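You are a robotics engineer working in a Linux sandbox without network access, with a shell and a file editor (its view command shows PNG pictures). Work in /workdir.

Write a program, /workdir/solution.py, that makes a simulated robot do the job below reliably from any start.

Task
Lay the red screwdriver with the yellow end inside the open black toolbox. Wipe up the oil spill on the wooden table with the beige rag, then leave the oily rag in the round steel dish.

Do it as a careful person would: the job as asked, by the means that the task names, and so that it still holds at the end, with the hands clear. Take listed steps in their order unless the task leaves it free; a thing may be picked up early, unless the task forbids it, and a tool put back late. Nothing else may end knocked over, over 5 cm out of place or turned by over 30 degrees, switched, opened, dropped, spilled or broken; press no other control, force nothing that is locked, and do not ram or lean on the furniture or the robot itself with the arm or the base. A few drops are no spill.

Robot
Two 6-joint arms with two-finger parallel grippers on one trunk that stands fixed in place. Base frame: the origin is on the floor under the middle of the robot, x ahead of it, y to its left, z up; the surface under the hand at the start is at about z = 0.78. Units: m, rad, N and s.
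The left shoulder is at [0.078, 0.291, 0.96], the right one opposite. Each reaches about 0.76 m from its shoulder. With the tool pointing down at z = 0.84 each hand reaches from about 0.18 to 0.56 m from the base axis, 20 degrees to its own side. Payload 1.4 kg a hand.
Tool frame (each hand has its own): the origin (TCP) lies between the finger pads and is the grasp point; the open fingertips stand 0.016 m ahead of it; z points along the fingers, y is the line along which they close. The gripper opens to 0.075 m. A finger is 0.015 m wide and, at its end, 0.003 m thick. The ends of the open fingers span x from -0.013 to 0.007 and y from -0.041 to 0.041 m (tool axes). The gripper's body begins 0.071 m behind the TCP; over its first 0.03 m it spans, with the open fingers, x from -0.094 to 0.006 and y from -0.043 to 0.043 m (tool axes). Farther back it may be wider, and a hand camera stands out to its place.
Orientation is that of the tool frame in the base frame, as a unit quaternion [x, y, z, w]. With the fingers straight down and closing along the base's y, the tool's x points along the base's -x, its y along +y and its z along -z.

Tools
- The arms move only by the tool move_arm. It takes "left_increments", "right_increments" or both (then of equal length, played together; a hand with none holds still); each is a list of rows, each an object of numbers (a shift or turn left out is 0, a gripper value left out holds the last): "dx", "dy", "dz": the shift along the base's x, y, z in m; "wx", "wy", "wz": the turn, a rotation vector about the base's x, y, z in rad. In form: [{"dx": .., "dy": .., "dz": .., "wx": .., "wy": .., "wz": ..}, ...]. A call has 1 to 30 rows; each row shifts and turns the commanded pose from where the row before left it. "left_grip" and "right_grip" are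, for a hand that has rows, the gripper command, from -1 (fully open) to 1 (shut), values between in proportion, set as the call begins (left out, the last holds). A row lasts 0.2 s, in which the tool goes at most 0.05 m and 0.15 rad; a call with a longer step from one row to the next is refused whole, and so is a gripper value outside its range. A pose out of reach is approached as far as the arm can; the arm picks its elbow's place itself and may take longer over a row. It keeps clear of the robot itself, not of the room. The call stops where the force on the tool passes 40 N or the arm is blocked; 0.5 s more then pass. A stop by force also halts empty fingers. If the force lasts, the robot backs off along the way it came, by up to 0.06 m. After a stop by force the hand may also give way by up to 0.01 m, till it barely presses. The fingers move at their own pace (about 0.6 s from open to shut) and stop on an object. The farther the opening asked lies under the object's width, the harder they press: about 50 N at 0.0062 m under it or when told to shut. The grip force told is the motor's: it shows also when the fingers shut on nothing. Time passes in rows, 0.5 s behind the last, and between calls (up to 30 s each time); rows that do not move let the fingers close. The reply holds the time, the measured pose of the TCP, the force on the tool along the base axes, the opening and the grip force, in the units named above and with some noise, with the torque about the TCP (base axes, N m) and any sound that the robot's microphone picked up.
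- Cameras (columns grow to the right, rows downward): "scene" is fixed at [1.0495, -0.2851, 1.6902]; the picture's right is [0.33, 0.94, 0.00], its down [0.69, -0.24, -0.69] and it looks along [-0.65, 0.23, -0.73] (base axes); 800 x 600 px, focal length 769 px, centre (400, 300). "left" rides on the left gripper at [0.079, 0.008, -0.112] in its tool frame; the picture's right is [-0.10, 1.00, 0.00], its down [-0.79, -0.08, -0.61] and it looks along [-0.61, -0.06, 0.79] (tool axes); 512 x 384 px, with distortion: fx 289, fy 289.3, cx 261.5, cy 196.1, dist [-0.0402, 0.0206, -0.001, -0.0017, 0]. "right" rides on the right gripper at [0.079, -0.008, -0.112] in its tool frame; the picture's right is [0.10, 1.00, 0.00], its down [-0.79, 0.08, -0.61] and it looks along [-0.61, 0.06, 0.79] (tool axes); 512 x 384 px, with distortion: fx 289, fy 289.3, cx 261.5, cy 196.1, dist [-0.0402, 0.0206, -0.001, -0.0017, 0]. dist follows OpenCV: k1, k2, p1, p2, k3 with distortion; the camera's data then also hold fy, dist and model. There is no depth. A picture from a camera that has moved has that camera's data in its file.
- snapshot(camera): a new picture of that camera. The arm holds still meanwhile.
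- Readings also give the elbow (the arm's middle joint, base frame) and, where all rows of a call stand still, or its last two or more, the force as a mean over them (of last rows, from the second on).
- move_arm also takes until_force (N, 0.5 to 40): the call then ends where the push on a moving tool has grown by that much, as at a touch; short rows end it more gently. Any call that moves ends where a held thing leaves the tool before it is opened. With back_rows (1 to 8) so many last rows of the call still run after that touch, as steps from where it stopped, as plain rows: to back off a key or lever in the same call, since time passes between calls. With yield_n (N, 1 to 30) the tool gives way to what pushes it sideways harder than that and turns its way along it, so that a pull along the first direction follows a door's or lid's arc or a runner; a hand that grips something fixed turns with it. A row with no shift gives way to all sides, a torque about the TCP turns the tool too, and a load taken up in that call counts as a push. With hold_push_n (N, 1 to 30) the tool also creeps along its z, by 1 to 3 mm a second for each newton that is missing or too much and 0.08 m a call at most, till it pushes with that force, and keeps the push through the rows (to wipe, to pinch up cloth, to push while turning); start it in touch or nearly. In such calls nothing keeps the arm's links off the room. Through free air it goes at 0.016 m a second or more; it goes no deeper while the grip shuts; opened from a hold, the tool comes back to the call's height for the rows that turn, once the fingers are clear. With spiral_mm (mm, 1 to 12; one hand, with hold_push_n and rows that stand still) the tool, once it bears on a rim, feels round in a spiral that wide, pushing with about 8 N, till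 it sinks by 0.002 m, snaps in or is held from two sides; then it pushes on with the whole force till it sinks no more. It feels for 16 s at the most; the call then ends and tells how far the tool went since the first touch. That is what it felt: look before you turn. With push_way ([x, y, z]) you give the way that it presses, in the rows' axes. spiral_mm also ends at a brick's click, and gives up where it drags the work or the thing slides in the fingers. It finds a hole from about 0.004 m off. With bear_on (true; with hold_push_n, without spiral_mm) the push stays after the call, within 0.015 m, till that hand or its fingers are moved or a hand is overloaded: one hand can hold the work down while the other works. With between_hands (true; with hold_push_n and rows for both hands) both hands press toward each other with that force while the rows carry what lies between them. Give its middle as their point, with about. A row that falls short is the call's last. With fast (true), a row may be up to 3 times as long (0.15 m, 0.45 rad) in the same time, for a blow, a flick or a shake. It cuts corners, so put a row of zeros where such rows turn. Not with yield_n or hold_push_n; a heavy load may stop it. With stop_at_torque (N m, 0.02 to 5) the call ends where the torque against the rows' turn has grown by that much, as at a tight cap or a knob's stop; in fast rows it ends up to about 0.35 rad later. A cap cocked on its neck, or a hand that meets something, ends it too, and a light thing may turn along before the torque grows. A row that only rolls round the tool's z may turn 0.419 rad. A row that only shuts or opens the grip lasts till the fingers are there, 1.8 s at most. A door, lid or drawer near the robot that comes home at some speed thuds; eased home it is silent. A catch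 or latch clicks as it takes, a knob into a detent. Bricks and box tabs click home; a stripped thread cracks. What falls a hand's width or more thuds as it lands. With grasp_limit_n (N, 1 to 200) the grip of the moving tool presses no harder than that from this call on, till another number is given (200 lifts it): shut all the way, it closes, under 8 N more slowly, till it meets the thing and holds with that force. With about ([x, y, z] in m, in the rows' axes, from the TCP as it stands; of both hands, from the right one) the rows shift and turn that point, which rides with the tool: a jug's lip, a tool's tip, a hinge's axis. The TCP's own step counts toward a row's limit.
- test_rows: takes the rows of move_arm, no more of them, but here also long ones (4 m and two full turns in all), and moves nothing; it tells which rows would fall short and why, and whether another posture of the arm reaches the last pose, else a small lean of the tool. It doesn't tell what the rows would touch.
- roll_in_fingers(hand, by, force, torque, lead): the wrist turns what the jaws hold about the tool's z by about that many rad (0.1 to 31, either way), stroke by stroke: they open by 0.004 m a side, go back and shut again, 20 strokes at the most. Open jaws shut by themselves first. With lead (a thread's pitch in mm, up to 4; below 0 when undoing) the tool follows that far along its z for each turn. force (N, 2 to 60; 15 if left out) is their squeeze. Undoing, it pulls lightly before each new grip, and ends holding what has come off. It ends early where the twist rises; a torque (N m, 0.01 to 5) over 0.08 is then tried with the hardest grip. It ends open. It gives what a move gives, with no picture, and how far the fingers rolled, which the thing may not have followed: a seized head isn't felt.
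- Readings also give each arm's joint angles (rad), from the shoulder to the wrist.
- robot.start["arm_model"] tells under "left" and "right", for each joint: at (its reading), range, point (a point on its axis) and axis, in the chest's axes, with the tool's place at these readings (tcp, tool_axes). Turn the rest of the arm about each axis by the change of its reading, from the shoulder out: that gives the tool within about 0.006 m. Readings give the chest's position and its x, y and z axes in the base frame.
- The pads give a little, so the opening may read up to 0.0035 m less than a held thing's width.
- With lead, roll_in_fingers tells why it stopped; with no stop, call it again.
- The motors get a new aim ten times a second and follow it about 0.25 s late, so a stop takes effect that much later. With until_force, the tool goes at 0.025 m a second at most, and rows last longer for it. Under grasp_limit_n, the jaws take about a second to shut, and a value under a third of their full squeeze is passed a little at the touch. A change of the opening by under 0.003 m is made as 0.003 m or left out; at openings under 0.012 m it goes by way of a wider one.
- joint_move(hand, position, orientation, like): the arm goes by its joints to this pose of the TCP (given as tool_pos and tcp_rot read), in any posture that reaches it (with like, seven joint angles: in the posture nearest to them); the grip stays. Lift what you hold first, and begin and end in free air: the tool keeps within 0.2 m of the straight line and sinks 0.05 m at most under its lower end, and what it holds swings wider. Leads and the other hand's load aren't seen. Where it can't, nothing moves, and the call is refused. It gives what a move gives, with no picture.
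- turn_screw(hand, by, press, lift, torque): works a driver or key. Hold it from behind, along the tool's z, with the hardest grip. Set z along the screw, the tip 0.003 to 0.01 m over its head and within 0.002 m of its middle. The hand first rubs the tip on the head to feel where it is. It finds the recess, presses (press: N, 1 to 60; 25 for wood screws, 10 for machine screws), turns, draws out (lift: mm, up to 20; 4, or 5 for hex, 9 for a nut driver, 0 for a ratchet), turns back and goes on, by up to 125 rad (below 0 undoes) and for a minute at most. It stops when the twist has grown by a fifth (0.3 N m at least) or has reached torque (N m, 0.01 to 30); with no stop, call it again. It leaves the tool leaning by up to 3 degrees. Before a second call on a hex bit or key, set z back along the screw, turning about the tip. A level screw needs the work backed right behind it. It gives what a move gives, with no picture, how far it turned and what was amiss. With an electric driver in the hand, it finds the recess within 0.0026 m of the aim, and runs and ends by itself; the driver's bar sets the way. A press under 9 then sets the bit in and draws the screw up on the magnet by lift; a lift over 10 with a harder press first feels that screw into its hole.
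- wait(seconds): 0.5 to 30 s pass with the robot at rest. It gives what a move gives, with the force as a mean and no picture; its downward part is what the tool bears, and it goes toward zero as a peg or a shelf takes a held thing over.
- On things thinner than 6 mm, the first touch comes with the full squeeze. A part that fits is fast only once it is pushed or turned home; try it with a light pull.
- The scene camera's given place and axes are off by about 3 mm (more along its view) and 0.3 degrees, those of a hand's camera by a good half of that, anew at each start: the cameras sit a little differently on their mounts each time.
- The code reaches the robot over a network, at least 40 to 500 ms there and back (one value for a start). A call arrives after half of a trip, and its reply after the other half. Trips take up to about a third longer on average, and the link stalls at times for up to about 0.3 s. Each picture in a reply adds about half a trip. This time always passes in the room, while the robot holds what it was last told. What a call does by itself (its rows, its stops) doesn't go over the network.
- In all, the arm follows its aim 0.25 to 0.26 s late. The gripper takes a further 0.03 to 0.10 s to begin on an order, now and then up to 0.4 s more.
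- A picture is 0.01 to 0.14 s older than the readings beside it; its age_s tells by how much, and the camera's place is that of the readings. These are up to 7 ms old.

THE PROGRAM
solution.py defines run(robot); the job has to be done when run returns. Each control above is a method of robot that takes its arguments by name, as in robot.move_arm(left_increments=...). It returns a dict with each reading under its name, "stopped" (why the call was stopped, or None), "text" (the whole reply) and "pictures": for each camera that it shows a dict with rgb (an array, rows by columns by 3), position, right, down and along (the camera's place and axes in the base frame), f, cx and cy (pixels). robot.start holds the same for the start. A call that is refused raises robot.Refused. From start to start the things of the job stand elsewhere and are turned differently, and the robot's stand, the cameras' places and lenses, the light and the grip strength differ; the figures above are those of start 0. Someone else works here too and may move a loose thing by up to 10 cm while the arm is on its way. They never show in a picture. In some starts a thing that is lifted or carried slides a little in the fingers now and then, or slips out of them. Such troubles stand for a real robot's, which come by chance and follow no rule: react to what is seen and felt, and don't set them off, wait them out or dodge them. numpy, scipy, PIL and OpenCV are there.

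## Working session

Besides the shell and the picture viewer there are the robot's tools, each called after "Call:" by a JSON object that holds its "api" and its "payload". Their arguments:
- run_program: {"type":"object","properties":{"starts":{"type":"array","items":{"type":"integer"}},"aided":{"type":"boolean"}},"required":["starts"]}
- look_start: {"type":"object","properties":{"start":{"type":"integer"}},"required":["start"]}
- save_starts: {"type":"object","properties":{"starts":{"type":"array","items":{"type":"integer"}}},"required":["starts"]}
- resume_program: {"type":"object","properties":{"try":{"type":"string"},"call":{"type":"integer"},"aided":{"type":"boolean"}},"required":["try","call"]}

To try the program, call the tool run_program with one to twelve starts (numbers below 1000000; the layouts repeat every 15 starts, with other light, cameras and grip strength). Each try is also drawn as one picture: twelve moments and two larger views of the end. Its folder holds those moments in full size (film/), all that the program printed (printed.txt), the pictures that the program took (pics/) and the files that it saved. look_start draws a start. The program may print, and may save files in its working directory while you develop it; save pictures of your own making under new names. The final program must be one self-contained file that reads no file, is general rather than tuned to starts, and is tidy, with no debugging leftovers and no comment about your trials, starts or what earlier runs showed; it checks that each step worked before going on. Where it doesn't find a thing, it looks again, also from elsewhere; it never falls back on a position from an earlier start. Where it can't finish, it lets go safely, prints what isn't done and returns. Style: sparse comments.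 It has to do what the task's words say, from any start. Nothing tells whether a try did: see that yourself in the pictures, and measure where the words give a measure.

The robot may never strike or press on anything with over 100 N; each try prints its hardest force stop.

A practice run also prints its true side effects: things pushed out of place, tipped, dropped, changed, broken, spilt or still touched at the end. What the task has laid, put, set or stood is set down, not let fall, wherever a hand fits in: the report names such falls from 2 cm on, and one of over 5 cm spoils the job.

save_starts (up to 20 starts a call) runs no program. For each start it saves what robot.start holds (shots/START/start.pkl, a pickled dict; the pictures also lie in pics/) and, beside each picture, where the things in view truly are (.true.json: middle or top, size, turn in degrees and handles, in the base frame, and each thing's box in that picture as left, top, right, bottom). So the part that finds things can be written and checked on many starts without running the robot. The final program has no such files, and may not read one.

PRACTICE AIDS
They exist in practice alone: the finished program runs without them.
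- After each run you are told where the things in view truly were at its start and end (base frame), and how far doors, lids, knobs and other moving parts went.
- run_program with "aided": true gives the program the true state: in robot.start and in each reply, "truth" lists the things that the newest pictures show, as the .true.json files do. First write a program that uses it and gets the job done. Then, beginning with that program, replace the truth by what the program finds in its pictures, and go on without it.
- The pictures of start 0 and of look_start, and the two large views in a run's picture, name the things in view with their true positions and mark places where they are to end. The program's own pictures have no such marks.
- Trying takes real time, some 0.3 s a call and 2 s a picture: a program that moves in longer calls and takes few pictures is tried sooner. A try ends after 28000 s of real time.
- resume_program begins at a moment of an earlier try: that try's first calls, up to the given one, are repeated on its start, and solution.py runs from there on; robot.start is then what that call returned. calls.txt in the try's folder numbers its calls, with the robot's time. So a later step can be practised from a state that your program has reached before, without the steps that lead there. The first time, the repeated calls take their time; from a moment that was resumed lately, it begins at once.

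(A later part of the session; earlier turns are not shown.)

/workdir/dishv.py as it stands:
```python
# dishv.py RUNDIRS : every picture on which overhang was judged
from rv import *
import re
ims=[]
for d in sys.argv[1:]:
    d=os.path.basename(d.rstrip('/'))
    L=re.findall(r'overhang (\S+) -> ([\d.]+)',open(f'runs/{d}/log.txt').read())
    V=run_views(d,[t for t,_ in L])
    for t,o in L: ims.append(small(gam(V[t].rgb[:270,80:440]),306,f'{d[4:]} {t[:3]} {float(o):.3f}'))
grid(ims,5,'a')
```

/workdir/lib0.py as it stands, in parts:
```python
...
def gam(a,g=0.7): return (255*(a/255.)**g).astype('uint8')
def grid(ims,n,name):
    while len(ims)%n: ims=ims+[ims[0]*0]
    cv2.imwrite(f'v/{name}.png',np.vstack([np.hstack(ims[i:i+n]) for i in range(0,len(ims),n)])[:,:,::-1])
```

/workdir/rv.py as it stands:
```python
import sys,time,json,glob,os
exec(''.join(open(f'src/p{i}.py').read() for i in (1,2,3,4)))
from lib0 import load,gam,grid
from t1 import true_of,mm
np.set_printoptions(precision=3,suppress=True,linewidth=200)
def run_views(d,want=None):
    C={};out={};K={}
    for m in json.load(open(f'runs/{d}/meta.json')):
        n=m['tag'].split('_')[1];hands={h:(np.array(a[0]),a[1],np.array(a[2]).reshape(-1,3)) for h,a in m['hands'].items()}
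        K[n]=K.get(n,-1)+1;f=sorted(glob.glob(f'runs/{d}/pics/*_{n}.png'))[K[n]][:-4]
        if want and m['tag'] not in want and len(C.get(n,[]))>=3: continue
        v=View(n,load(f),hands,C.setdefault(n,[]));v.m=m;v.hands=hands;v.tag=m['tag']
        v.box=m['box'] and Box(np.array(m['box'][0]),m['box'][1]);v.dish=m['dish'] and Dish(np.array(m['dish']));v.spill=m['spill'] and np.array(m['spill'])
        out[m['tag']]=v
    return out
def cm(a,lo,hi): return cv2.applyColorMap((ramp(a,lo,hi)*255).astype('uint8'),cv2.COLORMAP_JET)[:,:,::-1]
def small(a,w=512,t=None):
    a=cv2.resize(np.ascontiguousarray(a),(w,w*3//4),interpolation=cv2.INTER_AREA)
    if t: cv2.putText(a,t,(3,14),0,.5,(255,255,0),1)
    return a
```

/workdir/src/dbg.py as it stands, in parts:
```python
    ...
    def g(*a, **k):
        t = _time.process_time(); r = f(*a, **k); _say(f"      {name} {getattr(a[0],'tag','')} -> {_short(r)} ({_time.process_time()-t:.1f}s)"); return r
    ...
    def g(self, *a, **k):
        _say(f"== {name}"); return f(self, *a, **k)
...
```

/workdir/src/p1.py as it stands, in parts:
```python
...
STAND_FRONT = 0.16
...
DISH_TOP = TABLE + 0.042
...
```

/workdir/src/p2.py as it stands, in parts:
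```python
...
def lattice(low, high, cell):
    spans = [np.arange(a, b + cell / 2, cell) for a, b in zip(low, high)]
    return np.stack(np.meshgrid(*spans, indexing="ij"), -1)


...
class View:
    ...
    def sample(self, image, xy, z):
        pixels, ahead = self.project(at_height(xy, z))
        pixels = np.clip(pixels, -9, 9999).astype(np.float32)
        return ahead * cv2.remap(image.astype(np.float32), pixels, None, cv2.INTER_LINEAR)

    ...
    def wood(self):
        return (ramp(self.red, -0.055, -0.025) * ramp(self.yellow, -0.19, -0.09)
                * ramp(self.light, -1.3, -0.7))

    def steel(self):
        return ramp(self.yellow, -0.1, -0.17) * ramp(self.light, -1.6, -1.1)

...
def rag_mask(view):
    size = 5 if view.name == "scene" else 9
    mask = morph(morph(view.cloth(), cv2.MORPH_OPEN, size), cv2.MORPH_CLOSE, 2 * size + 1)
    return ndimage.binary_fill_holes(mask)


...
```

Call:
{"api": "run_program", "payload": {"starts": [42,34,37,43], "aided": true}}

```text
start 42: the program ran to its end; ended at 221 s after 110 calls; force stops 0; side effects: none; picture: runs/022_start42/film.png
truly, at the start (base frame, m): insulated flat screwdriver middle [0.184, 0.014, 0.792], turned -107.0 degrees; toolbox top [0.48, -0.29, 0.784], turned -180.0 degrees; rag middle [0.571, 0.293, 0.793], its own corners [[0.547, 0.232, 0.781], [0.448, 0.335, 0.794], [0.546, 0.315, 0.805], [0.705, 0.224, 0.781]], 27% lying open; parts dish top [0.234, 0.235, 0.794], turned -115.0 degrees; steel parts dish middle [0.234, 0.235, 0.801], turned -115.0 degrees; chair-end toolbox latch middle [0.33, -0.495, 0.873], turned to 165.0 degrees (shut 0.0, open 165.0); toolbox middle [0.476, -0.29, 0.855], turned -180.0 degrees; large adjustable wrench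 middle [0.468, -0.33, 0.794], turned -94.0 degrees; front-end toolbox latch middle [0.33, -0.085, 0.873], turned to 165.0 degrees (shut 0.0, open 165.0); large adjustable wrench jaw middle [0.429, -0.474, 0.796], slid to 0.032 (shut 0.0, open 0.044); large adjustable wrench worm middle [0.451, -0.446, 0.796], turned to 1858.1 degrees (shut 0.0, open 2555.0); large ratchet lever middle [0.453, -0.169, 0.803], turned to 25.0 degrees (shut -25.0, open 25.0); small adjustable wrench middle [0.402, -0.1, 0.79], turned 90.0 degrees; large ratchet middle [0.44, -0.084, 0.798], turned -90.0 degrees; small adjustable wrench worm middle [0.407, -0.037, 0.79], turned to 1161.3 degrees (shut 0.0, open 2555.0); short extension bar middle [0.48, -0.065, 0.792], turned -90.0 degrees
truly, at the end (base frame, m): insulated flat screwdriver middle [0.417, -0.295, 0.796], turned -92.0 degrees; toolbox top [0.48, -0.29, 0.784], turned -180.0 degrees; rag middle [0.24, 0.246, 0.818], its own corners [[0.243, 0.209, 0.795], [0.227, 0.23, 0.797], [0.234, 0.299, 0.803], [0.336, 0.266, 0.817]], 12% lying open; parts dish top [0.234, 0.235, 0.794], turned -115.0 degrees; steel parts dish middle [0.234, 0.235, 0.801], turned -115.0 degrees; chair-end toolbox latch middle [0.33, -0.495, 0.873], turned to 165.0 degrees (shut 0.0, open 165.0); front-end toolbox latch middle [0.33, -0.085, 0.873], turned to 165.0 degrees (shut 0.0, open 165.0); toolbox middle [0.476, -0.29, 0.855], turned -180.0 degrees; large adjustable wrench middle [0.468, -0.33, 0.794], turned -94.0 degrees; large ratchet lever middle [0.453, -0.169, 0.803], turned to 25.0 degrees (shut -25.0, open 25.0); large adjustable wrench worm middle [0.451, -0.446, 0.796], turned to 1858.1 degrees (shut 0.0, open 2555.0); large adjustable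 wrench jaw middle [0.429, -0.474, 0.796], slid to 0.032 (shut 0.0, open 0.044); small adjustable wrench middle [0.402, -0.1, 0.79], turned 90.0 degrees; large ratchet middle [0.44, -0.084, 0.798], turned -90.0 degrees; medium adjustable wrench middle [0.551, -0.345, 0.792], turned -93.0 degrees; medium adjustable wrench worm middle [0.538, -0.438, 0.793], turned to 1509.7 degrees (shut 0.0, open 2555.0)
truly, parts that move: chair-end toolbox latch turns from 0 (shut) to 165 (open) degrees: 165 at the start, 165 to 165 on the way, 165 at the end; front-end toolbox latch turns from 0 (shut) to 165 (open) degrees: 165 at the start, 165 to 165 on the way, 165 at the end; large adjustable wrench jaw slides from 0 (shut) to 44 (open) mm: 32 at the start, 32 to 32 on the way, 32 at the end; large adjustable wrench worm turns from 0 (shut) to 2555 (open) degrees: 1858.1 at the start, 1858.1 to 1858.1 on the way, 1858.1 at the end; large ratchet lever turns from -25 (shut) to 25 (open) degrees: 25 at the start, 25 to 25 on the way, 25 at the end; small adjustable wrench worm turns from 0 (shut) to 2555 (open) degrees: 1161.3 at the start, 1161.3 to 1161.3 on the way, 1161.3 at the end; medium adjustable wrench jaw slides from 0 (shut) to 35 (open) mm: 20.8 at the start, 20.8 to 20.8 on the way, 20.8 at the end; medium adjustable wrench worm turns from 0 (shut) to 2555 (open) degrees: 1509.7 at the start, 1509.7 to 1509.7 on the way, 1509.7 at the end
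calls 110 cpu 14

start 34: the program ran to its end; ended at 233 s after 111 calls; force stops 0; side effects: none; picture: runs/022_start34/film.png
truly, at the start (base frame, m): insulated flat screwdriver middle [0.334, -0.306, 0.792], turned 102.0 degrees; toolbox top [0.53, -0.34, 0.784], turned -180.0 degrees; rag middle [0.621, 0.243, 0.793], its own corners [[0.597, 0.182, 0.781], [0.498, 0.285, 0.794], [0.596, 0.265, 0.805], [0.755, 0.174, 0.781]], 27% lying open; parts dish top [0.341, 0.198, 0.794], turned -14.0 degrees; front-end toolbox latch middle [0.38, -0.135, 0.873], turned to 165.0 degrees (shut 0.0, open 165.0); small adjustable wrench middle [0.452, -0.15, 0.79], turned 90.0 degrees; small adjustable wrench jaw middle [0.461, -0.07, 0.791], slid to 0.0107 (shut 0.0, open 0.023); large ratchet middle [0.49, -0.134, 0.798], turned -90.0 degrees; steel parts dish middle [0.341, 0.198, 0.801], turned -14.0 degrees; short extension bar middle [0.53, -0.115, 0.792], turned -90.0 degrees; teal flat screwdriver middle [0.555, -0.164, 0.792], turned -97.0 degrees; brown cross-head screwdriver middle [0.59, -0.165, 0.796], turned -90.0 degrees; toolbox middle [0.526, -0.34, 0.855], turned -180.0 degrees; small ratchet middle [0.624, -0.143, 0.795], turned -90.0 degrees; large adjustable wrench middle [0.518, -0.38, 0.794], turned -94.0 degrees
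truly, at the end (base frame, m): insulated flat screwdriver middle [0.474, -0.353, 0.796], turned 93.0 degrees; toolbox top [0.53, -0.34, 0.784], turned -180.0 degrees; rag middle [0.351, 0.173, 0.817], its own corners [[0.342, 0.212, 0.805], [0.302, 0.234, 0.801], [0.378, 0.215, 0.806], [0.385, 0.176, 0.781]], 14% lying open; parts dish top [0.341, 0.198, 0.794], turned -14.0 degrees; front-end toolbox latch middle [0.38, -0.135, 0.873], turned to 165.0 degrees (shut 0.0, open 165.0); steel parts dish middle [0.341, 0.198, 0.801], turned -14.0 degrees; toolbox middle [0.526, -0.34, 0.855], turned -180.0 degrees; small adjustable wrench middle [0.452, -0.15, 0.79], turned 90.0 degrees; large adjustable wrench middle [0.518, -0.38, 0.794], turned -94.0 degrees; large ratchet middle [0.49, -0.134, 0.798], turned -90.0 degrees; large adjustable wrench worm middle [0.501, -0.496, 0.796], turned to 1858.1 degrees (shut 0.0, open 2555.0); small adjustable wrench jaw middle [0.461, -0.07, 0.791], slid to 0.0107 (shut 0.0, open 0.023); large adjustable wrench jaw middle [0.479, -0.524, 0.796], slid to 0.032 (shut 0.0, open 0.044); short extension bar middle [0.53, -0.115, 0.792], turned -90.0 degrees; medium adjustable wrench middle [0.601, -0.395, 0.792], turned -93.0 degrees; teal flat screwdriver middle [0.555, -0.164, 0.792], turned -97.0 degrees
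truly, parts that move: front-end toolbox latch turns from 0 (shut) to 165 (open) degrees: 165 at the start, 165 to 165 on the way, 165 at the end; small adjustable wrench jaw slides from 0 (shut) to 23 (open) mm: 10.7 at the start, 10.7 to 10.7 on the way, 10.7 at the end; large adjustable wrench worm turns from 0 (shut) to 2555 (open) degrees: 1858.1 at the start, 1858.1 to 1858.1 on the way, 1858.1 at the end; large adjustable wrench jaw slides from 0 (shut) to 44 (open) mm: 32 at the start, 32 to 32 on the way, 32 at the end; medium adjustable wrench jaw slides from 0 (shut) to 35 (open) mm: 20.8 at the start, 20.8 to 20.8 on the way, 20.8 at the end; medium adjustable wrench worm turns from 0 (shut) to 2555 (open) degrees: 1509.7 at the start, 1509.7 to 1509.7 on the way, 1509.7 at the end; toolbox lid turns from 0 (shut) to 112 (open) degrees: 112 at the start, 112 to 112 on the way, 112 at the end; large ratchet lever turns from -25 (shut) to 25 (open) degrees: 25 at the start, 25 to 25 on the way, 25 at the end
calls 111 cpu 14

start 37: the program ran to its end; ended at 383 s after 194 calls; force stops 0; side effects: rag is still touched; picture: runs/022_start37/film.png
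truly, at the start (base frame, m): insulated flat screwdriver middle [0.22, -0.158, 0.792], turned 146.0 degrees; toolbox top [0.48, -0.29, 0.784], turned -180.0 degrees; rag middle [0.571, 0.293, 0.793], its own corners [[0.547, 0.232, 0.781], [0.448, 0.335, 0.794], [0.546, 0.315, 0.805], [0.705, 0.224, 0.781]], 27% lying open; parts dish top [0.234, 0.189, 0.794], turned 118.0 degrees; steel parts dish middle [0.234, 0.189, 0.801], turned 118.0 degrees; chair-end toolbox latch middle [0.33, -0.495, 0.873], turned to 165.0 degrees (shut 0.0, open 165.0); large adjustable wrench middle [0.468, -0.33, 0.794], turned -94.0 degrees; toolbox middle [0.476, -0.29, 0.855], turned -180.0 degrees; front-end toolbox latch middle [0.33, -0.085, 0.873], turned to 165.0 degrees (shut 0.0, open 165.0); large adjustable wrench jaw middle [0.429, -0.474, 0.796], slid to 0.032 (shut 0.0, open 0.044); large adjustable wrench worm middle [0.451, -0.446, 0.796], turned to 1858.1 degrees (shut 0.0, open 2555.0); large ratchet lever middle [0.453, -0.169, 0.803], turned to 25.0 degrees (shut -25.0, open 25.0); small adjustable wrench middle [0.402, -0.1, 0.79], turned 90.0 degrees; medium adjustable wrench middle [0.551, -0.345, 0.792], turned -93.0 degrees; large ratchet middle [0.44, -0.084, 0.798], turned -90.0 degrees; small adjustable wrench worm middle [0.407, -0.037, 0.79], turned to 1161.3 degrees (shut 0.0, open 2555.0)
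truly, at the end (base frame, m): insulated flat screwdriver middle [0.407, -0.286, 0.796], turned 97.0 degrees; toolbox top [0.48, -0.29, 0.784], turned -180.0 degrees; rag middle [0.255, 0.192, 0.823], its own corners [[0.248, 0.212, 0.795], [0.206, 0.247, 0.813], [0.195, 0.226, 0.801], [0.319, 0.155, 0.787]], 13% lying open; parts dish top [0.234, 0.189, 0.794], turned 118.0 degrees; chair-end toolbox latch middle [0.33, -0.495, 0.873], turned to 165.0 degrees (shut 0.0, open 165.0); steel parts dish middle [0.234, 0.189, 0.801], turned 118.0 degrees; front-end toolbox latch middle [0.33, -0.085, 0.873], turned to 165.0 degrees (shut 0.0, open 165.0); toolbox middle [0.476, -0.29, 0.855], turned -180.0 degrees; large adjustable wrench middle [0.468, -0.33, 0.794], turned -94.0 degrees; large ratchet lever middle [0.453, -0.169, 0.803], turned to 25.0 degrees (shut -25.0, open 25.0); large adjustable wrench worm middle [0.451, -0.446, 0.796], turned to 1858.1 degrees (shut 0.0, open 2555.0); large adjustable wrench jaw middle [0.429, -0.474, 0.796], slid to 0.032 (shut 0.0, open 0.044); small adjustable wrench middle [0.402, -0.1, 0.79], turned 90.0 degrees; medium adjustable wrench middle [0.551, -0.345, 0.792], turned -93.0 degrees; large ratchet middle [0.44, -0.084, 0.798], turned -90.0 degrees; medium adjustable wrench worm middle [0.538, -0.438, 0.793], turned to 1509.7 degrees (shut 0.0, open 2555.0)
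truly, parts that move: chair-end toolbox latch turns from 0 (shut) to 165 (open) degrees: 165 at the start, 165 to 165 on the way, 165 at the end; front-end toolbox latch turns from 0 (shut) to 165 (open) degrees: 165 at the start, 165 to 165 on the way, 165 at the end; large adjustable wrench jaw slides from 0 (shut) to 44 (open) mm: 32 at the start, 32 to 32 on the way, 32 at the end; large adjustable wrench worm turns from 0 (shut) to 2555 (open) degrees: 1858.1 at the start, 1858.1 to 1858.1 on the way, 1858.1 at the end; large ratchet lever turns from -25 (shut) to 25 (open) degrees: 25 at the start, 25 to 25 on the way, 25 at the end; small adjustable wrench worm turns from 0 (shut) to 2555 (open) degrees: 1161.3 at the start, 1161.3 to 1161.3 on the way, 1161.3 at the end; medium adjustable wrench jaw slides from 0 (shut) to 35 (open) mm: 20.8 at the start, 20.8 to 20.8 on the way, 20.8 at the end; medium adjustable wrench worm turns from 0 (shut) to 2555 (open) degrees: 1509.7 at the start, 1509.7 to 1509.7 on the way, 1509.7 at the end
Not done: the rag is not in the dish.
calls 194 cpu 21

start 43: the program ran to its end; ended at 154 s after 86 calls; force stops 0; side effects: none; picture: runs/022_start43/film.png
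truly, at the start (base frame, m): insulated flat screwdriver middle [0.391, -0.181, 0.792], turned -102.0 degrees; toolbox top [0.63, -0.34, 0.784], turned -180.0 degrees; rag middle [0.721, 0.244, 0.793], its own corners [[0.697, 0.182, 0.781], [0.598, 0.285, 0.794], [0.696, 0.265, 0.805], [0.855, 0.175, 0.781]], 27% lying open; parts dish top [0.422, 0.244, 0.794], turned 136.0 degrees; steel parts dish middle [0.422, 0.244, 0.801], turned 136.0 degrees; front-end toolbox latch middle [0.48, -0.135, 0.873], turned to 165.0 degrees (shut 0.0, open 165.0); small adjustable wrench middle [0.552, -0.149, 0.79], turned 90.0 degrees; large ratchet middle [0.59, -0.134, 0.798], turned -90.0 degrees; short extension bar middle [0.63, -0.115, 0.792], turned -90.0 degrees; teal flat screwdriver middle [0.655, -0.164, 0.792], turned -97.0 degrees
truly, at the end (base frame, m): insulated flat screwdriver middle [0.558, -0.387, 0.796], turned -92.0 degrees; toolbox top [0.63, -0.34, 0.784], turned -180.0 degrees; rag middle [0.418, 0.263, 0.819], its own corners [[0.404, 0.254, 0.795], [0.353, 0.275, 0.828], [0.4, 0.304, 0.809], [0.393, 0.298, 0.797]], 12% lying open; parts dish top [0.422, 0.244, 0.794], turned 136.0 degrees; steel parts dish middle [0.422, 0.244, 0.801], turned 136.0 degrees; front-end toolbox latch middle [0.48, -0.135, 0.873], turned to 165.0 degrees (shut 0.0, open 165.0); chair-end toolbox latch middle [0.48, -0.545, 0.873], turned to 165.0 degrees (shut 0.0, open 165.0); small adjustable wrench middle [0.552, -0.149, 0.79], turned 90.0 degrees; toolbox middle [0.626, -0.34, 0.855], turned -180.0 degrees; large adjustable wrench middle [0.619, -0.379, 0.794], turned -94.0 degrees; large ratchet middle [0.59, -0.134, 0.798], turned -90.0 degrees; large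 adjustable wrench jaw middle [0.58, -0.524, 0.796], slid to 0.032 (shut 0.0, open 0.044); large adjustable wrench worm middle [0.601, -0.496, 0.796], turned to 1858.1 degrees (shut 0.0, open 2555.0)
truly, parts that move: front-end toolbox latch turns from 0 (shut) to 165 (open) degrees: 165 at the start, 165 to 165 on the way, 165 at the end; chair-end toolbox latch turns from 0 (shut) to 165 (open) degrees: 165 at the start, 165 to 165 on the way, 165 at the end; large adjustable wrench jaw slides from 0 (shut) to 44 (open) mm: 32 at the start, 32 to 32 on the way, 32 at the end; large adjustable wrench worm turns from 0 (shut) to 2555 (open) degrees: 1858.1 at the start, 1858.1 to 1858.1 on the way, 1858.1 at the end; medium adjustable wrench worm turns from 0 (shut) to 2555 (open) degrees: 1509.7 at the start, 1509.7 to 1509.7 on the way, 1509.7 at the end; medium adjustable wrench jaw slides from 0 (shut) to 35 (open) mm: 20.8 at the start, 20.8 to 20.8 on the way, 20.8 at the end; toolbox lid turns from 0 (shut) to 112 (open) degrees: 112 at the start, 112 to 112 on the way, 112 at the end; small adjustable wrench worm turns from 0 (shut) to 2555 (open) degrees: 1161.3 at the start, 1161.3 to 1161.3 on the way, 1161.3 at the end
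Trying again: the left arm stopped: out of reach.
calls 86 cpu 12
```

```bash
cd /workdir; python3 dishv.py runs/022_* ; tail -32 runs/022_start37/log.txt | cut -c1-220; grep -h "out of reach" runs/022_*/log.txt runs/021_start4[23]/log.txt | grep " l n" | cut -c1-330; sed -n '/== take_driver/,/== lay_driver/p' runs/022_start42/log.txt | cut -c1-200
```

```text
== locate
      find_rag 169_scene -> Patch([0.214 0.209] 188.8 False) (0.0s)
170 t332.3 l n16 to [ 0.189  0.274  1.004 -0.051 -0.086 -1.432] err [ 1. -2.  3.] F [1.4, -3.0, 2.9] w 0.075 gap 0.037  
      find_rag 171_left -> Patch([0.256 0.187] 157.2 False) (0.0s)
172 t335.1 l n8 to [ 0.205  0.216  1.007 -0.01  -0.017 -0.522] err [-3.  0.  0.] F [-3.2, 3.1, -3.2] w 0.075 gap 0.037  
      find_rag 173_left -> Patch([0.269 0.191] 201.3 True) (0.0s)
174 t337.9 l n5 to [ 0.233  0.204  0.871 -0.049 -0.087 -0.507] err [-2. -3.  3.] F [-0.3, 0.0, 1.2] w 0.055 gap 0.026  
176 t341.9 l n14 to [ 0.239  0.201  0.806 -0.049 -0.087 -0.507] err [-1. -1.  8.] F [-1.2, -0.4, 7.3] w 0.055 gap 0.011  
177 t344.4 l n4 to [ 0.239  0.201  0.806 -0.049 -0.087 -0.507] err [-3. -4.  8.] F [-1.0, -0.9, 8.0] w 0.0087 gap 0.023  
178 t345.9 l n4 to [ 0.233  0.204  0.871 -0.049 -0.087 -0.507] err [-4.  0. -3.] F [-2.6, 0.4, -3.1] w 0.0083 gap 0.023  
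179 t347.3 l n3 to [ 0.239  0.201  0.975  0.     0.    -0.507] err [-3. -1. -3.] F [-2.9, 2.6, -3.2] w 0.0083 gap 0.026  
== lay_rag
180 t349.3 l n6 to [ 0.329  0.355  0.975  0.     0.    -0.515] err [-1.  0. -1.] F [-5.7, -0.4, -3.5] w 0.0083 gap 0.094  
      truth rag [0.353, 0.341, 0.97] None None [[0.258, 0.33, 0.959], [0.379, 0.272, 0.957], [0.451, 0.331, 0.893], [0.31, 0.412, 0.97]]
      find_dish 181_left -> Dish(centre=array([0.24, 0.2 ])) (0.1s)
182 t351.5 l n4 to [ 0.329  0.355  1.101  0.068 -0.333 -0.515] err [-3. -3. -4.] F [0.2, 2.2, -2.9] w 0.0083 gap 0.169  
183 t353.7 l n7 to [ 0.174  0.2    1.101 -0.387 -0.36  -0.512] err [-0. -1.  4.] F [1.8, 0.7, 1.9] w 0.0081 gap 0.132  
      truth rag [0.192, 0.196, 1.109] None None [[0.105, 0.177, 1.072], [0.26, 0.152, 1.051], [0.292, 0.18, 1.062], [0.152, 0.262, 1.102]]
      find_dish 184_scene -> Dish(centre=array([0.23 , 0.188])) (0.1s)
185 t360.9 l n30 to [ 0.283  0.2    1.011  0.029  0.008 -0.512] err [-2.  3. -1.] F [-3.6, 1.9, -4.0] w 0.0081 gap 0.087  
186 t367.6 l n30 to [ 0.181  0.228  0.918  0.127  0.227 -0.512] err [ 0. -0.  2.] F [2.7, -2.1, 1.7] w 0.0081 gap 0.045  
187 t371.8 l n17 to [ 0.229  0.2    0.831  0.127  0.227 -0.512] err [ 2. -3.  6.] F [-1.2, -0.7, 2.0] w 0.0081 gap 0.023  
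188 t373.5 l n4 to [ 0.229  0.2    0.831  0.127  0.227 -0.512] err [ 2. -3.  6.] F [0.2, -1.2, 1.4] w 0.04 gap 0.023  
189 t375.1 l n4 to [ 0.244  0.192  0.921  0.127  0.227 -0.512] err [-2. -0. -2.] F [-0.3, 0.7, -3.0] w 0.04 gap 0.023  
190 t377.0 l n6 to [ 0.433  0.214  0.925 -0.004 -0.019 -0.226] err [-3.  1.  5.] F [-9.5, 1.1, -2.8] w 0.075 gap 0.054  
      truth rag [0.255, 0.192, 0.823] None None [[0.161, 0.178, 0.832], [0.319, 0.124, 0.782], [0.342, 0.176, 0.8], [0.222, 0.26, 0.832]]
      find_oil 191_left -> [] (0.1s)
192 t380.0 l n9 to [ 0.147  0.195  1.016 -0.088 -0.157  0.388] err [ 2. -3.  5.] F [1.3, 1.2, 0.4] w 0.075 gap 0.045  
      overhang 193_left -> 0.24658227848101266 (0.0s)
      find_dish 193_left -> None (0.1s)
== withdraw
194 t382.8 l n8 to [ 0.27  0.33  1.    0.    0.   -0.4 ] err [-5. -0.  1.] F [-2.7, -1.4, -3.1] w 0.075 gap 0.045  
58 t99.9 l n4 to [ 0.456  0.203  0.975  0.     0.    -0.154] err [  1.  -0. -17.] F [-0.3, 0.6, -1.0] w 0.0399 gap 0.022  ['left hand out of reach, approached as far as the arm can: row 4 (row 4: joint 4 at its end (1 is at the shoulder); short by 0.016 m and 0.0 rad)']
97 t159.8 l n7 to [ 0.245  0.176  0.86   0.     0.    -0.335] err [-2.  0. 94.] F [-0.9, 1.2, 0.9] w 0.007 gap 0.022  ['left hand out of reach, approached as far as the arm can: row 4 (row 4: the arm would meet the other arm; short by 0.009 m and 0.0 rad)']
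104 t175.1 l n30 to [ 0.212  0.284  0.904 -0.006 -0.019 -1.214] err [ 66. -83.  92.] F [1.7, 1.2, 1.0] w 0.007 gap 0.029  ['left hand out of reach, approached as far as the arm can: row 1 (row 1: the arm would meet the other arm; short by 0.017 m and 0.0 rad)']
71 t122.7 l n4 to [ 0.456  0.203  0.975  0.     0.    -0.154] err [ -1.   0. -14.] F [-3.7, 1.0, -0.3] w 0.0397 gap 0.022  ['left hand out of reach, approached as far as the arm can: row 4 (row 4: joint 4 at its end (1 is at the shoulder); short by 0.015 m and 0.0 rad)']
== take_driver
17 t25.7 r n6 to [ 0.233  0.054  0.865 -0.028  0.395  1.367] err [-1.  0.  2.] F [-0.9, -0.6, -0.1] w 0.056 gap 0.033  
      find_driver 018_right -> Driver(centre=array([0.193, 0.047]), axis=array([-0.297, -0.955])) (0.0s)
19 t29.8 r n15 to [ 0.2    0.049  0.8   -0.19   0.474  1.367] err [ 8.  1. 16.] F [1.5, -1.7, 5.8] w 0.056 gap 0.003  
20 t30.8 r n1 to [ 0.208  0.053  0.816 -0.134  0.451  1.367] err [ 0. -3.  0.] F [5.0, 8.8, 1.7] w 0.056 gap 0.003  
22 t33.2 r n4 to [ 0.208  0.053  0.816 -0.134  0.451  1.367] err [-0. -2.  0.] F [2.6, 5.1, 0.5] w 0.0235 gap 0.026  
23 t34.8 r n3 to [0.238 0.053 0.881 0.008 0.379 1.367] err [-0.  1. -7.] F [6.6, 10.7, -0.3] w 0.0235 gap 0.007  
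== lay_driver
```

View /workdir/v/a.png

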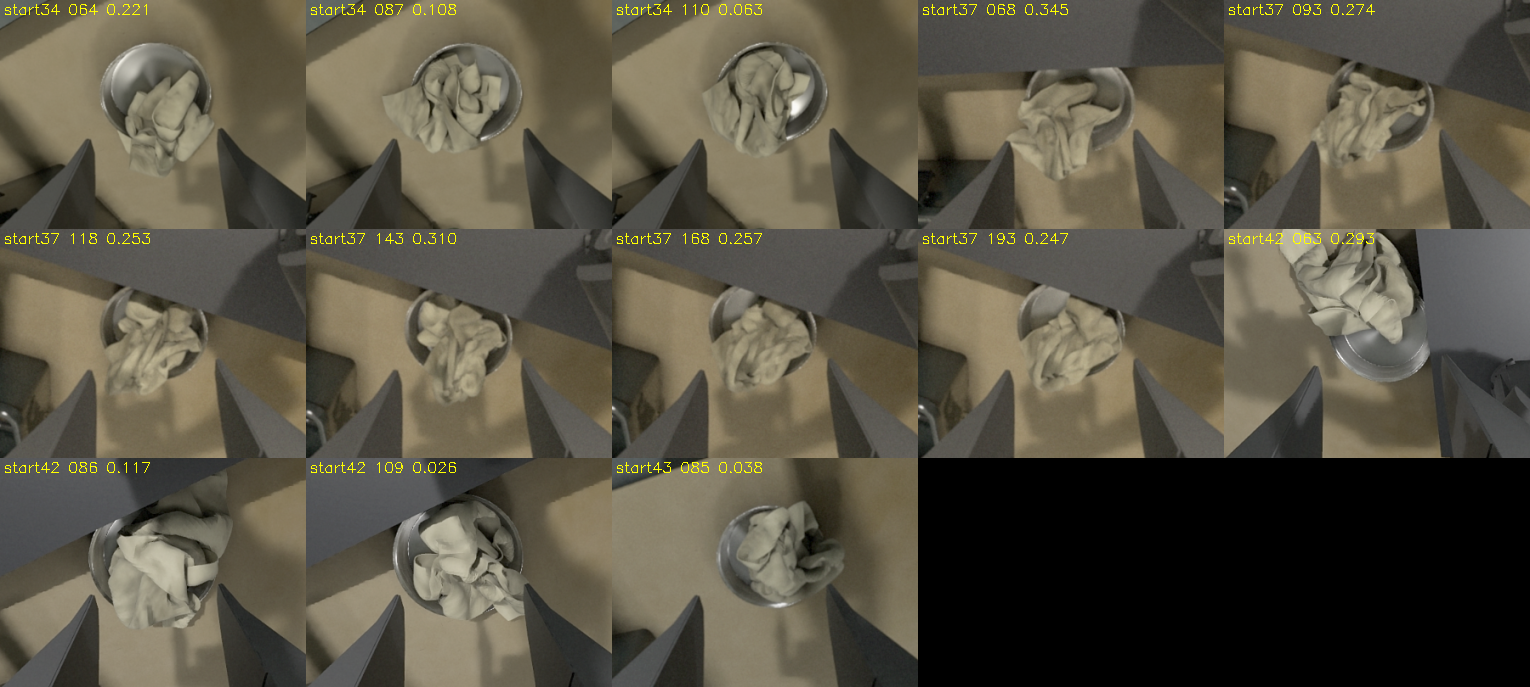

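View /workdir/runs/022_start37/film.png

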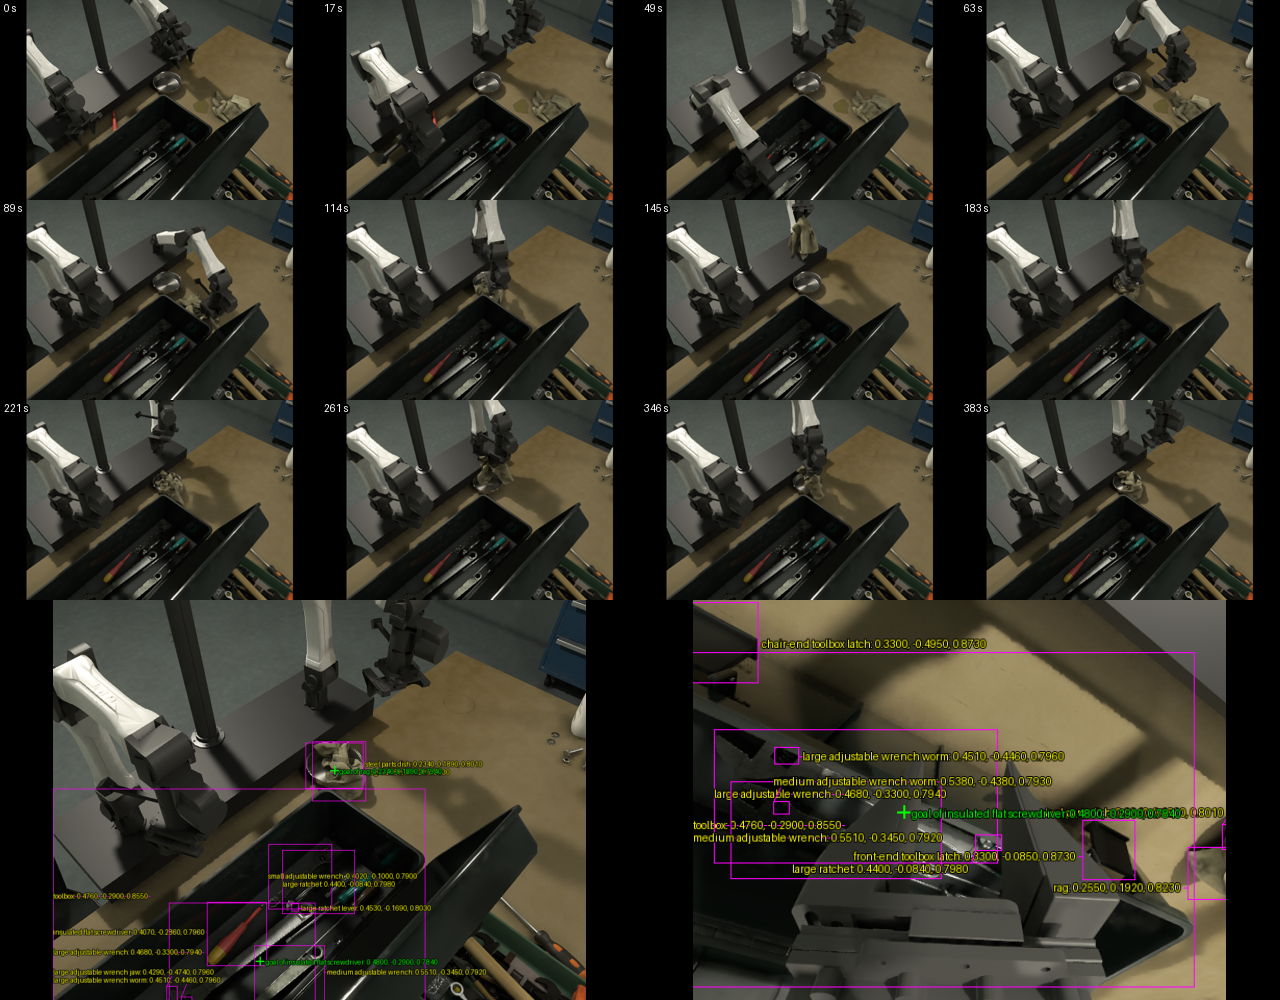

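```bash
cd /workdir; cat > t40.py <<'EOF'
from rv import *
ims=[]
for d,tags in (('022_start37',['168_left','193_left','171_left']),('022_start42',['063_left','086_left','109_left']),('021_start37',['205_left'])):
    V=run_views(d,tags)
    for t in tags:
        v=V[t];g=lattice(v.dish.centre-.16,v.dish.centre+.16,.001)
        rgb=np.stack([v.sample(gam(v.rgb)[...,i],g,DISH_TOP) for i in range(3)],-1).astype('uint8')
        m=np.stack([v.sample(rag_mask(v),g,DISH_TOP),v.sample(v.wood(),g,DISH_TOP),v.sample(v.steel(),g,DISH_TOP)],-1)
        m=(m*255).astype('uint8');row=int((STAND_FRONT-g[0,0,0])/.001)
        for a in (rgb,m): a[row,::4]=255;cv2.circle(a,(160,160),73,(255,255,0),1)
        cv2.putText(rgb,f'{d[4:]} {t} cam {v.place[0]:.2f}',(3,14),0,.5,(255,255,0),1);ims+=[rgb,m]
grid(ims,4,'a')
EOF
python3 t40.py
```

```text
(no output)
```

View /workdir/v/a.png

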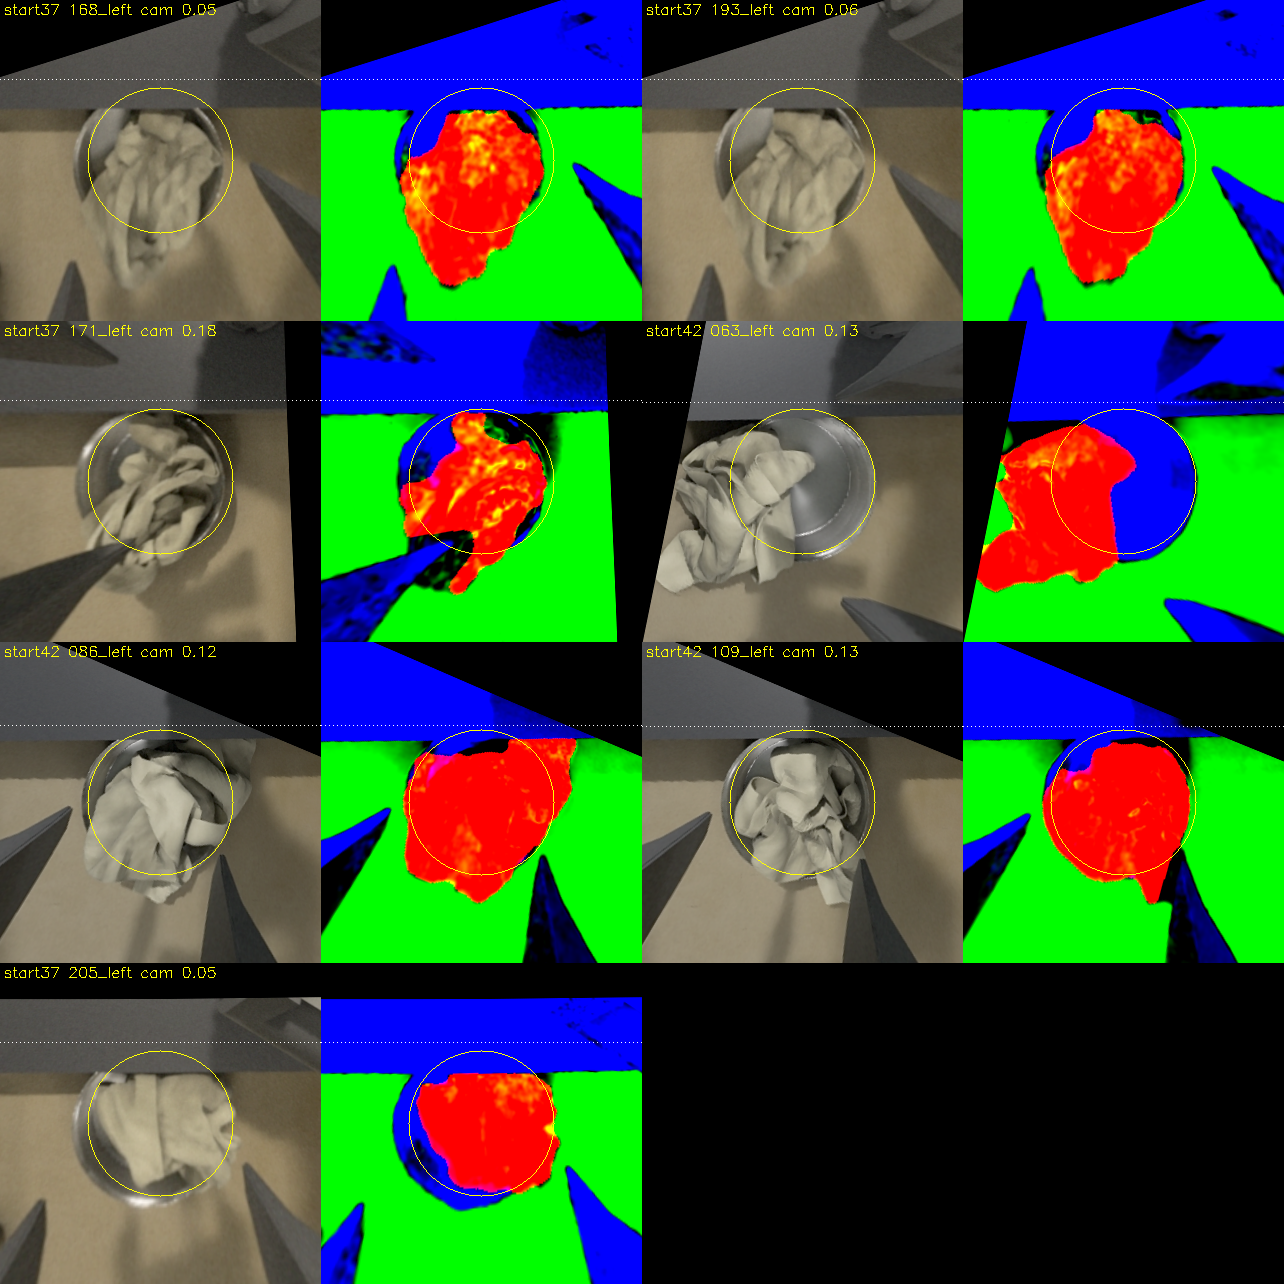

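```bash
cd /workdir; sed -n '/== take_driver/,/== lay_driver/p' runs/015_start19/log.txt | cut -c1-260 | head -12; for d in runs/01[45]_* runs/02[12]_*; do echo -n "$d "; awk '/== take_driver/{f=1} f&&/ r n/{a=b;b=c;c=$0; if($0~/w 0.02/){print ""; print "   " substr(b,1,150); print "   " substr(c,1,150); exit}}' $d/log.txt; done | cut -c1-130
```

```text
== take_driver
16 t23.7 r n16 to [ 0.337 -0.324  0.862 -0.142 -0.312  1.749] err [2. 1. 2.] F [-0.8, -0.5, 1.4] w 0.0561 gap 0.016  
      find_driver 017_right -> Driver(centre=array([ 0.343, -0.344]), axis=array([-0.201,  0.98 ])) (0.0s)
18 t27.3 r n14 to [ 0.335 -0.319  0.797 -0.142 -0.312  1.749] err [2. 1. 8.] F [-3.1, 0.7, 12.0] w 0.0561 gap 0.016  
20 t28.3 r n4 to [ 0.335 -0.319  0.797 -0.142 -0.312  1.749] err [3. 1. 6.] F [0.7, 1.2, -0.3] w 0.0417 gap 0.017 stopped in row 1 (right hand): the force on the tool passed its limit at 40 N (the readings are from after the stop); the commanded pose is now th
== stow_driver
== locate
      truth insulated flat screwdriver [0.335, -0.306, 0.792] 102.0 0 
      find_driver 021_scene -> Driver(centre=array([ 0.329, -0.326]), axis=None) (0.0s)
22 t30.0 r n4 to [ 0.338 -0.319  0.869 -0.148 -0.317  1.746] err [-5. -1. -4.] F [0.3, 1.4, -1.8] w 0.0417 gap 0.019  
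23 t34.0 r n17 to [ 0.295 -0.323  0.952 -0.002 -0.02  -0.096] err [-4.  0. -2.] F [-0.4, -0.6, -1.2] w 0.0747 gap 0.006  
      find_driver 024_right -> Driver(centre=array([ 0.345, -0.35 ]), axis=array([-0.202,  0.979])) (0.0s)
runs/014_start0 
   17 t29.2 r n14 to [ 0.272 -0.183  0.794  0.085 -0.228  0.974] err [0. 1. 7.] F [-0.5, -1.2, 10.6] w 0.0559 gap 0.032  
   19 t31.7 r n4 to [ 0.272 -0.183  0.794  0.085 -0.228  0.974] err [-6.  6.  5.] F [-3.6, -2.0, 8.9] w 0.026 gap 0.035  
runs/014_start12 
   21 t30.7 r n14 to [ 0.204  0.048  0.799 -0.103  0.445  1.118] err [-0. -1. 16.] F [-3.0, -6.9, 4.4] w 0.062 gap 0.005  
   23 t32.8 r n4 to [ 0.204  0.048  0.799 -0.103  0.445  1.118] err [ 0. -1. 12.] F [0.5, 0.6, 2.9] w 0.0227 gap 0.016  
runs/014_start13 
   17 t23.6 r n14 to [ 0.4   -0.135  0.794  0.169 -0.175  1.384] err [4. 0. 7.] F [0.8, -0.5, 3.3] w 0.0559 gap 0.026  
   19 t25.3 r n4 to [ 0.4   -0.135  0.794  0.169 -0.175  1.384] err [ 2. -0.  6.] F [0.9, 0.6, 2.0] w 0.0255 gap 0.035  
runs/014_start5 
   17 t25.3 r n14 to [ 0.232 -0.268  0.793 -0.088  0.084  1.42 ] err [3. 0. 5.] F [-0.7, -0.5, 6.6] w 0.0559 gap 0.024  
   19 t27.1 r n4 to [ 0.232 -0.268  0.793 -0.088  0.084  1.42 ] err [7. 0. 3.] F [0.1, 1.4, 5.3] w 0.0255 gap 0.037  
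runs/015_start16 
   19 t24.9 r n14 to [ 0.298 -0.169  0.794  0.251 -0.319  0.845] err [ 0. -1.  9.] F [-2.6, -4.0, 11.7] w 0.0629 gap 0.017  
   21 t26.9 r n4 to [ 0.298 -0.169  0.794  0.251 -0.319  0.845] err [-6.  4.  7.] F [-2.1, -0.4, 9.6] w 0.0264 gap 0.021  
runs/015_start17 
   17 t24.4 r n14 to [ 0.234  0.004  0.794  0.136 -0.106 -0.045] err [ 2.  2. 10.] F [-0.3, -0.7, 5.7] w 0.056 gap 0.026  
   19 t26.4 r n4 to [ 0.234  0.004  0.794  0.136 -0.106 -0.045] err [1. 1. 8.] F [-1.9, -0.4, 2.8] w 0.0253 gap 0.031  
runs/015_start18 
   17 t25.7 r n14 to [ 0.312 -0.12   0.795  0.108 -0.206  1.618] err [-0.  2.  6.] F [-1.6, -0.8, 6.0] w 0.0619 gap 0.017  
   19 t27.8 r n4 to [ 0.312 -0.12   0.795  0.108 -0.206  1.618] err [2. 3. 5.] F [0.9, 1.0, 3.1] w 0.0226 gap 0.031  
runs/015_start19 
   29 t42.5 r n14 to [ 0.342 -0.334  0.797 -0.442 -0.356 -1.432] err [ 1. -0.  9.] F [-4.7, 3.3, 14.6] w 0.0558 gap 0.010  
   31 t44.3 r n4 to [ 0.342 -0.334  0.797 -0.442 -0.356 -1.432] err [-11.  -2.   4.] F [-6.5, 2.0, 14.9] w 0.0255 gap 0.023  
runs/015_start21 
   19 t28.1 r n14 to [ 0.312 -0.227  0.796 -0.154 -0.375  2.574] err [1. 2. 1.] F [-0.2, -0.3, 3.3] w 0.0629 gap 0.020  
   21 t30.1 r n4 to [ 0.312 -0.227  0.796 -0.154 -0.375  2.574] err [2. 1. 1.] F [-0.9, -0.4, 2.7] w 0.0262 gap 0.020  
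runs/015_start22 
   21 t28.3 r n14 to [ 0.241 -0.162  0.794 -0.007 -0.243 -0.646] err [1. 2. 9.] F [-3.3, -1.1, 14.3] w 0.056 gap 0.013  
   23 t30.0 r n4 to [ 0.241 -0.162  0.794 -0.007 -0.243 -0.646] err [-7. -8.  6.] F [-2.1, -2.9, 17.9] w 0.0258 gap 0.021  
runs/015_start23 
   17 t24.1 r n14 to [ 0.28  -0.183  0.792  0.005 -0.07   1.639] err [1. 2. 5.] F [0.0, -1.3, 6.4] w 0.0561 gap 0.033  
   19 t25.9 r n4 to [ 0.28  -0.183  0.792  0.005 -0.07   1.639] err [1. 0. 4.] F [0.0, 0.0, 2.5] w 0.0257 gap 0.033  
runs/015_start24 
   19 t24.6 r n14 to [ 0.363 -0.177  0.795  0.193 -0.601  0.672] err [2. 1. 8.] F [-3.9, -2.5, 11.1] w 0.0558 gap 0.031  
   21 t26.6 r n4 to [ 0.363 -0.177  0.795  0.193 -0.601  0.672] err [3. 3. 6.] F [-0.7, -1.0, 3.1] w 0.0253 gap 0.039  
runs/015_start25 
   17 t22.5 r n14 to [ 0.273  0.023  0.793  0.186 -0.101  0.734] err [2. 3. 8.] F [-0.8, -0.1, 5.4] w 0.0559 gap 0.035  
   19 t24.1 r n4 to [ 0.273  0.023  0.793  0.186 -0.101  0.734] err [4. 1. 7.] F [1.1, 2.1, 3.4] w 0.026 gap 0.035  
runs/015_start26 
   17 t31.6 r n14 to [ 0.299 -0.285  0.794  0.147 -0.152 -2.033] err [ 2. -1.  5.] F [-2.1, -0.5, 7.1] w 0.0559 gap 0.030  
   19 t33.9 r n4 to [ 0.299 -0.285  0.794  0.147 -0.152 -2.033] err [-0.  1.  2.] F [1.3, -0.3, 2.9] w 0.0259 gap 0.030  
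runs/015_start29 
   19 t28.1 r n14 to [ 0.359 -0.188  0.795 -0.193 -0.351  2.64 ] err [0. 2. 3.] F [0.2, 0.6, 1.9] w 0.0559 gap 0.030  
   21 t30.0 r n4 to [ 0.359 -0.188  0.795 -0.193 -0.351  2.64 ] err [5. 2. 7.] F [0.7, 0.4, 2.9] w 0.0227 gap 0.030  
runs/021_start30 
   18 t28.1 r n1 to [ 0.27  -0.184  0.799  0.124 -0.171  0.967] err [3. 2. 0.] F [2.1, 0.1, -0.4] w 0.0559 gap 0.028  
   20 t30.3 r n4 to [ 0.27  -0.184  0.799  0.124 -0.171  0.967] err [1. 2. 0.] F [2.1, 0.4, -0.4] w 0.026 gap 0.037  
runs/021_start34 
   32 t57.1 r n1 to [ 0.324 -0.361  0.804 -0.111 -0.275 -1.62 ] err [1. 2. 0.] F [1.0, 0.4, -2.0] w 0.0557 gap 0.032  
   34 t59.6 r n4 to [ 0.324 -0.361  0.804 -0.111 -0.275 -1.62 ] err [1. 2. 2.] F [-0.5, 0.2, 1.2] w 0.0231 gap 0.039  
runs/021_start37 
   22 t34.0 r n1 to [ 0.235 -0.156  0.8   -0.063 -0.202 -0.639] err [0. 2. 0.] F [0.7, 2.2, 0.1] w 0.0559 gap 0.016  
   24 t36.1 r n4 to [ 0.235 -0.156  0.8   -0.063 -0.202 -0.639] err [-2. -2. -0.] F [-1.0, -0.5, -0.7] w 0.0251 gap 0.023  
runs/021_start38 
   19 t25.1 r n1 to [ 0.276 -0.19   0.8    0.119 -0.272  1.651] err [2. 1. 0.] F [0.3, 2.2, -0.3] w 0.0559 gap 0.018  
   21 t26.9 r n4 to [ 0.276 -0.19   0.8    0.119 -0.272  1.651] err [2. 0. 1.] F [2.0, 2.1, 0.4] w 0.023 gap 0.030  
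runs/021_start42 
   63 t92.9 r n1 to [0.201 0.045 0.81  0.341 0.125 0.619] err [1. 4. 1.] F [-1.8, -3.2, 4.3] w 0.075 gap 0.010  
   65 t95.4 r n4 to [0.201 0.045 0.81  0.341 0.125 0.619] err [ 3.  3. -2.] F [0.8, -2.6, 4.4] w 0.0232 gap 0.025  
runs/021_start43 
   18 t25.2 r n1 to [ 0.402 -0.137  0.801  0.072 -0.156  1.384] err [2. 0. 1.] F [-0.4, -1.3, -0.6] w 0.056 gap 0.027  
   20 t27.1 r n4 to [ 0.402 -0.137  0.801  0.072 -0.156  1.384] err [ 1. -1.  0.] F [-0.3, -1.8, 0.0] w 0.0255 gap 0.035  
runs/022_start34 runs/022_start37 
   22 t34.1 r n1 to [ 0.244 -0.163  0.803 -0.06  -0.236 -0.867] err [-1.  1.  1.] F [2.8, 1.6, -2.4] w 0.062 gap 0.011  
   24 t36.5 r n4 to [ 0.244 -0.163  0.803 -0.06  -0.236 -0.867] err [-1. -0.  1.] F [0.8, 0.4, 0.4] w 0.0255 gap 0.024  
runs/022_start42 
   20 t30.8 r n1 to [ 0.208  0.053  0.816 -0.134  0.451  1.367] err [ 0. -3.  0.] F [5.0, 8.8, 1.7] w 0.056 gap 0.003  
   22 t33.2 r n4 to [ 0.208  0.053  0.816 -0.134  0.451  1.367] err [-0. -2.  0.] F [2.6, 5.1, 0.5] w 0.0235 gap 0.026  
runs/022_start43 
   18 t24.8 r n1 to [ 0.401 -0.137  0.8    0.071 -0.156  1.383] err [-1. -0.  1.] F [-1.5, -2.0, 0.0] w 0.056 gap 0.027  
   20 t26.6 r n4 to [ 0.401 -0.137  0.8    0.071 -0.156  1.383] err [-1. -1.  0.] F [-3.2, -2.4, -0.4] w 0.0255 gap 0.035  
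```

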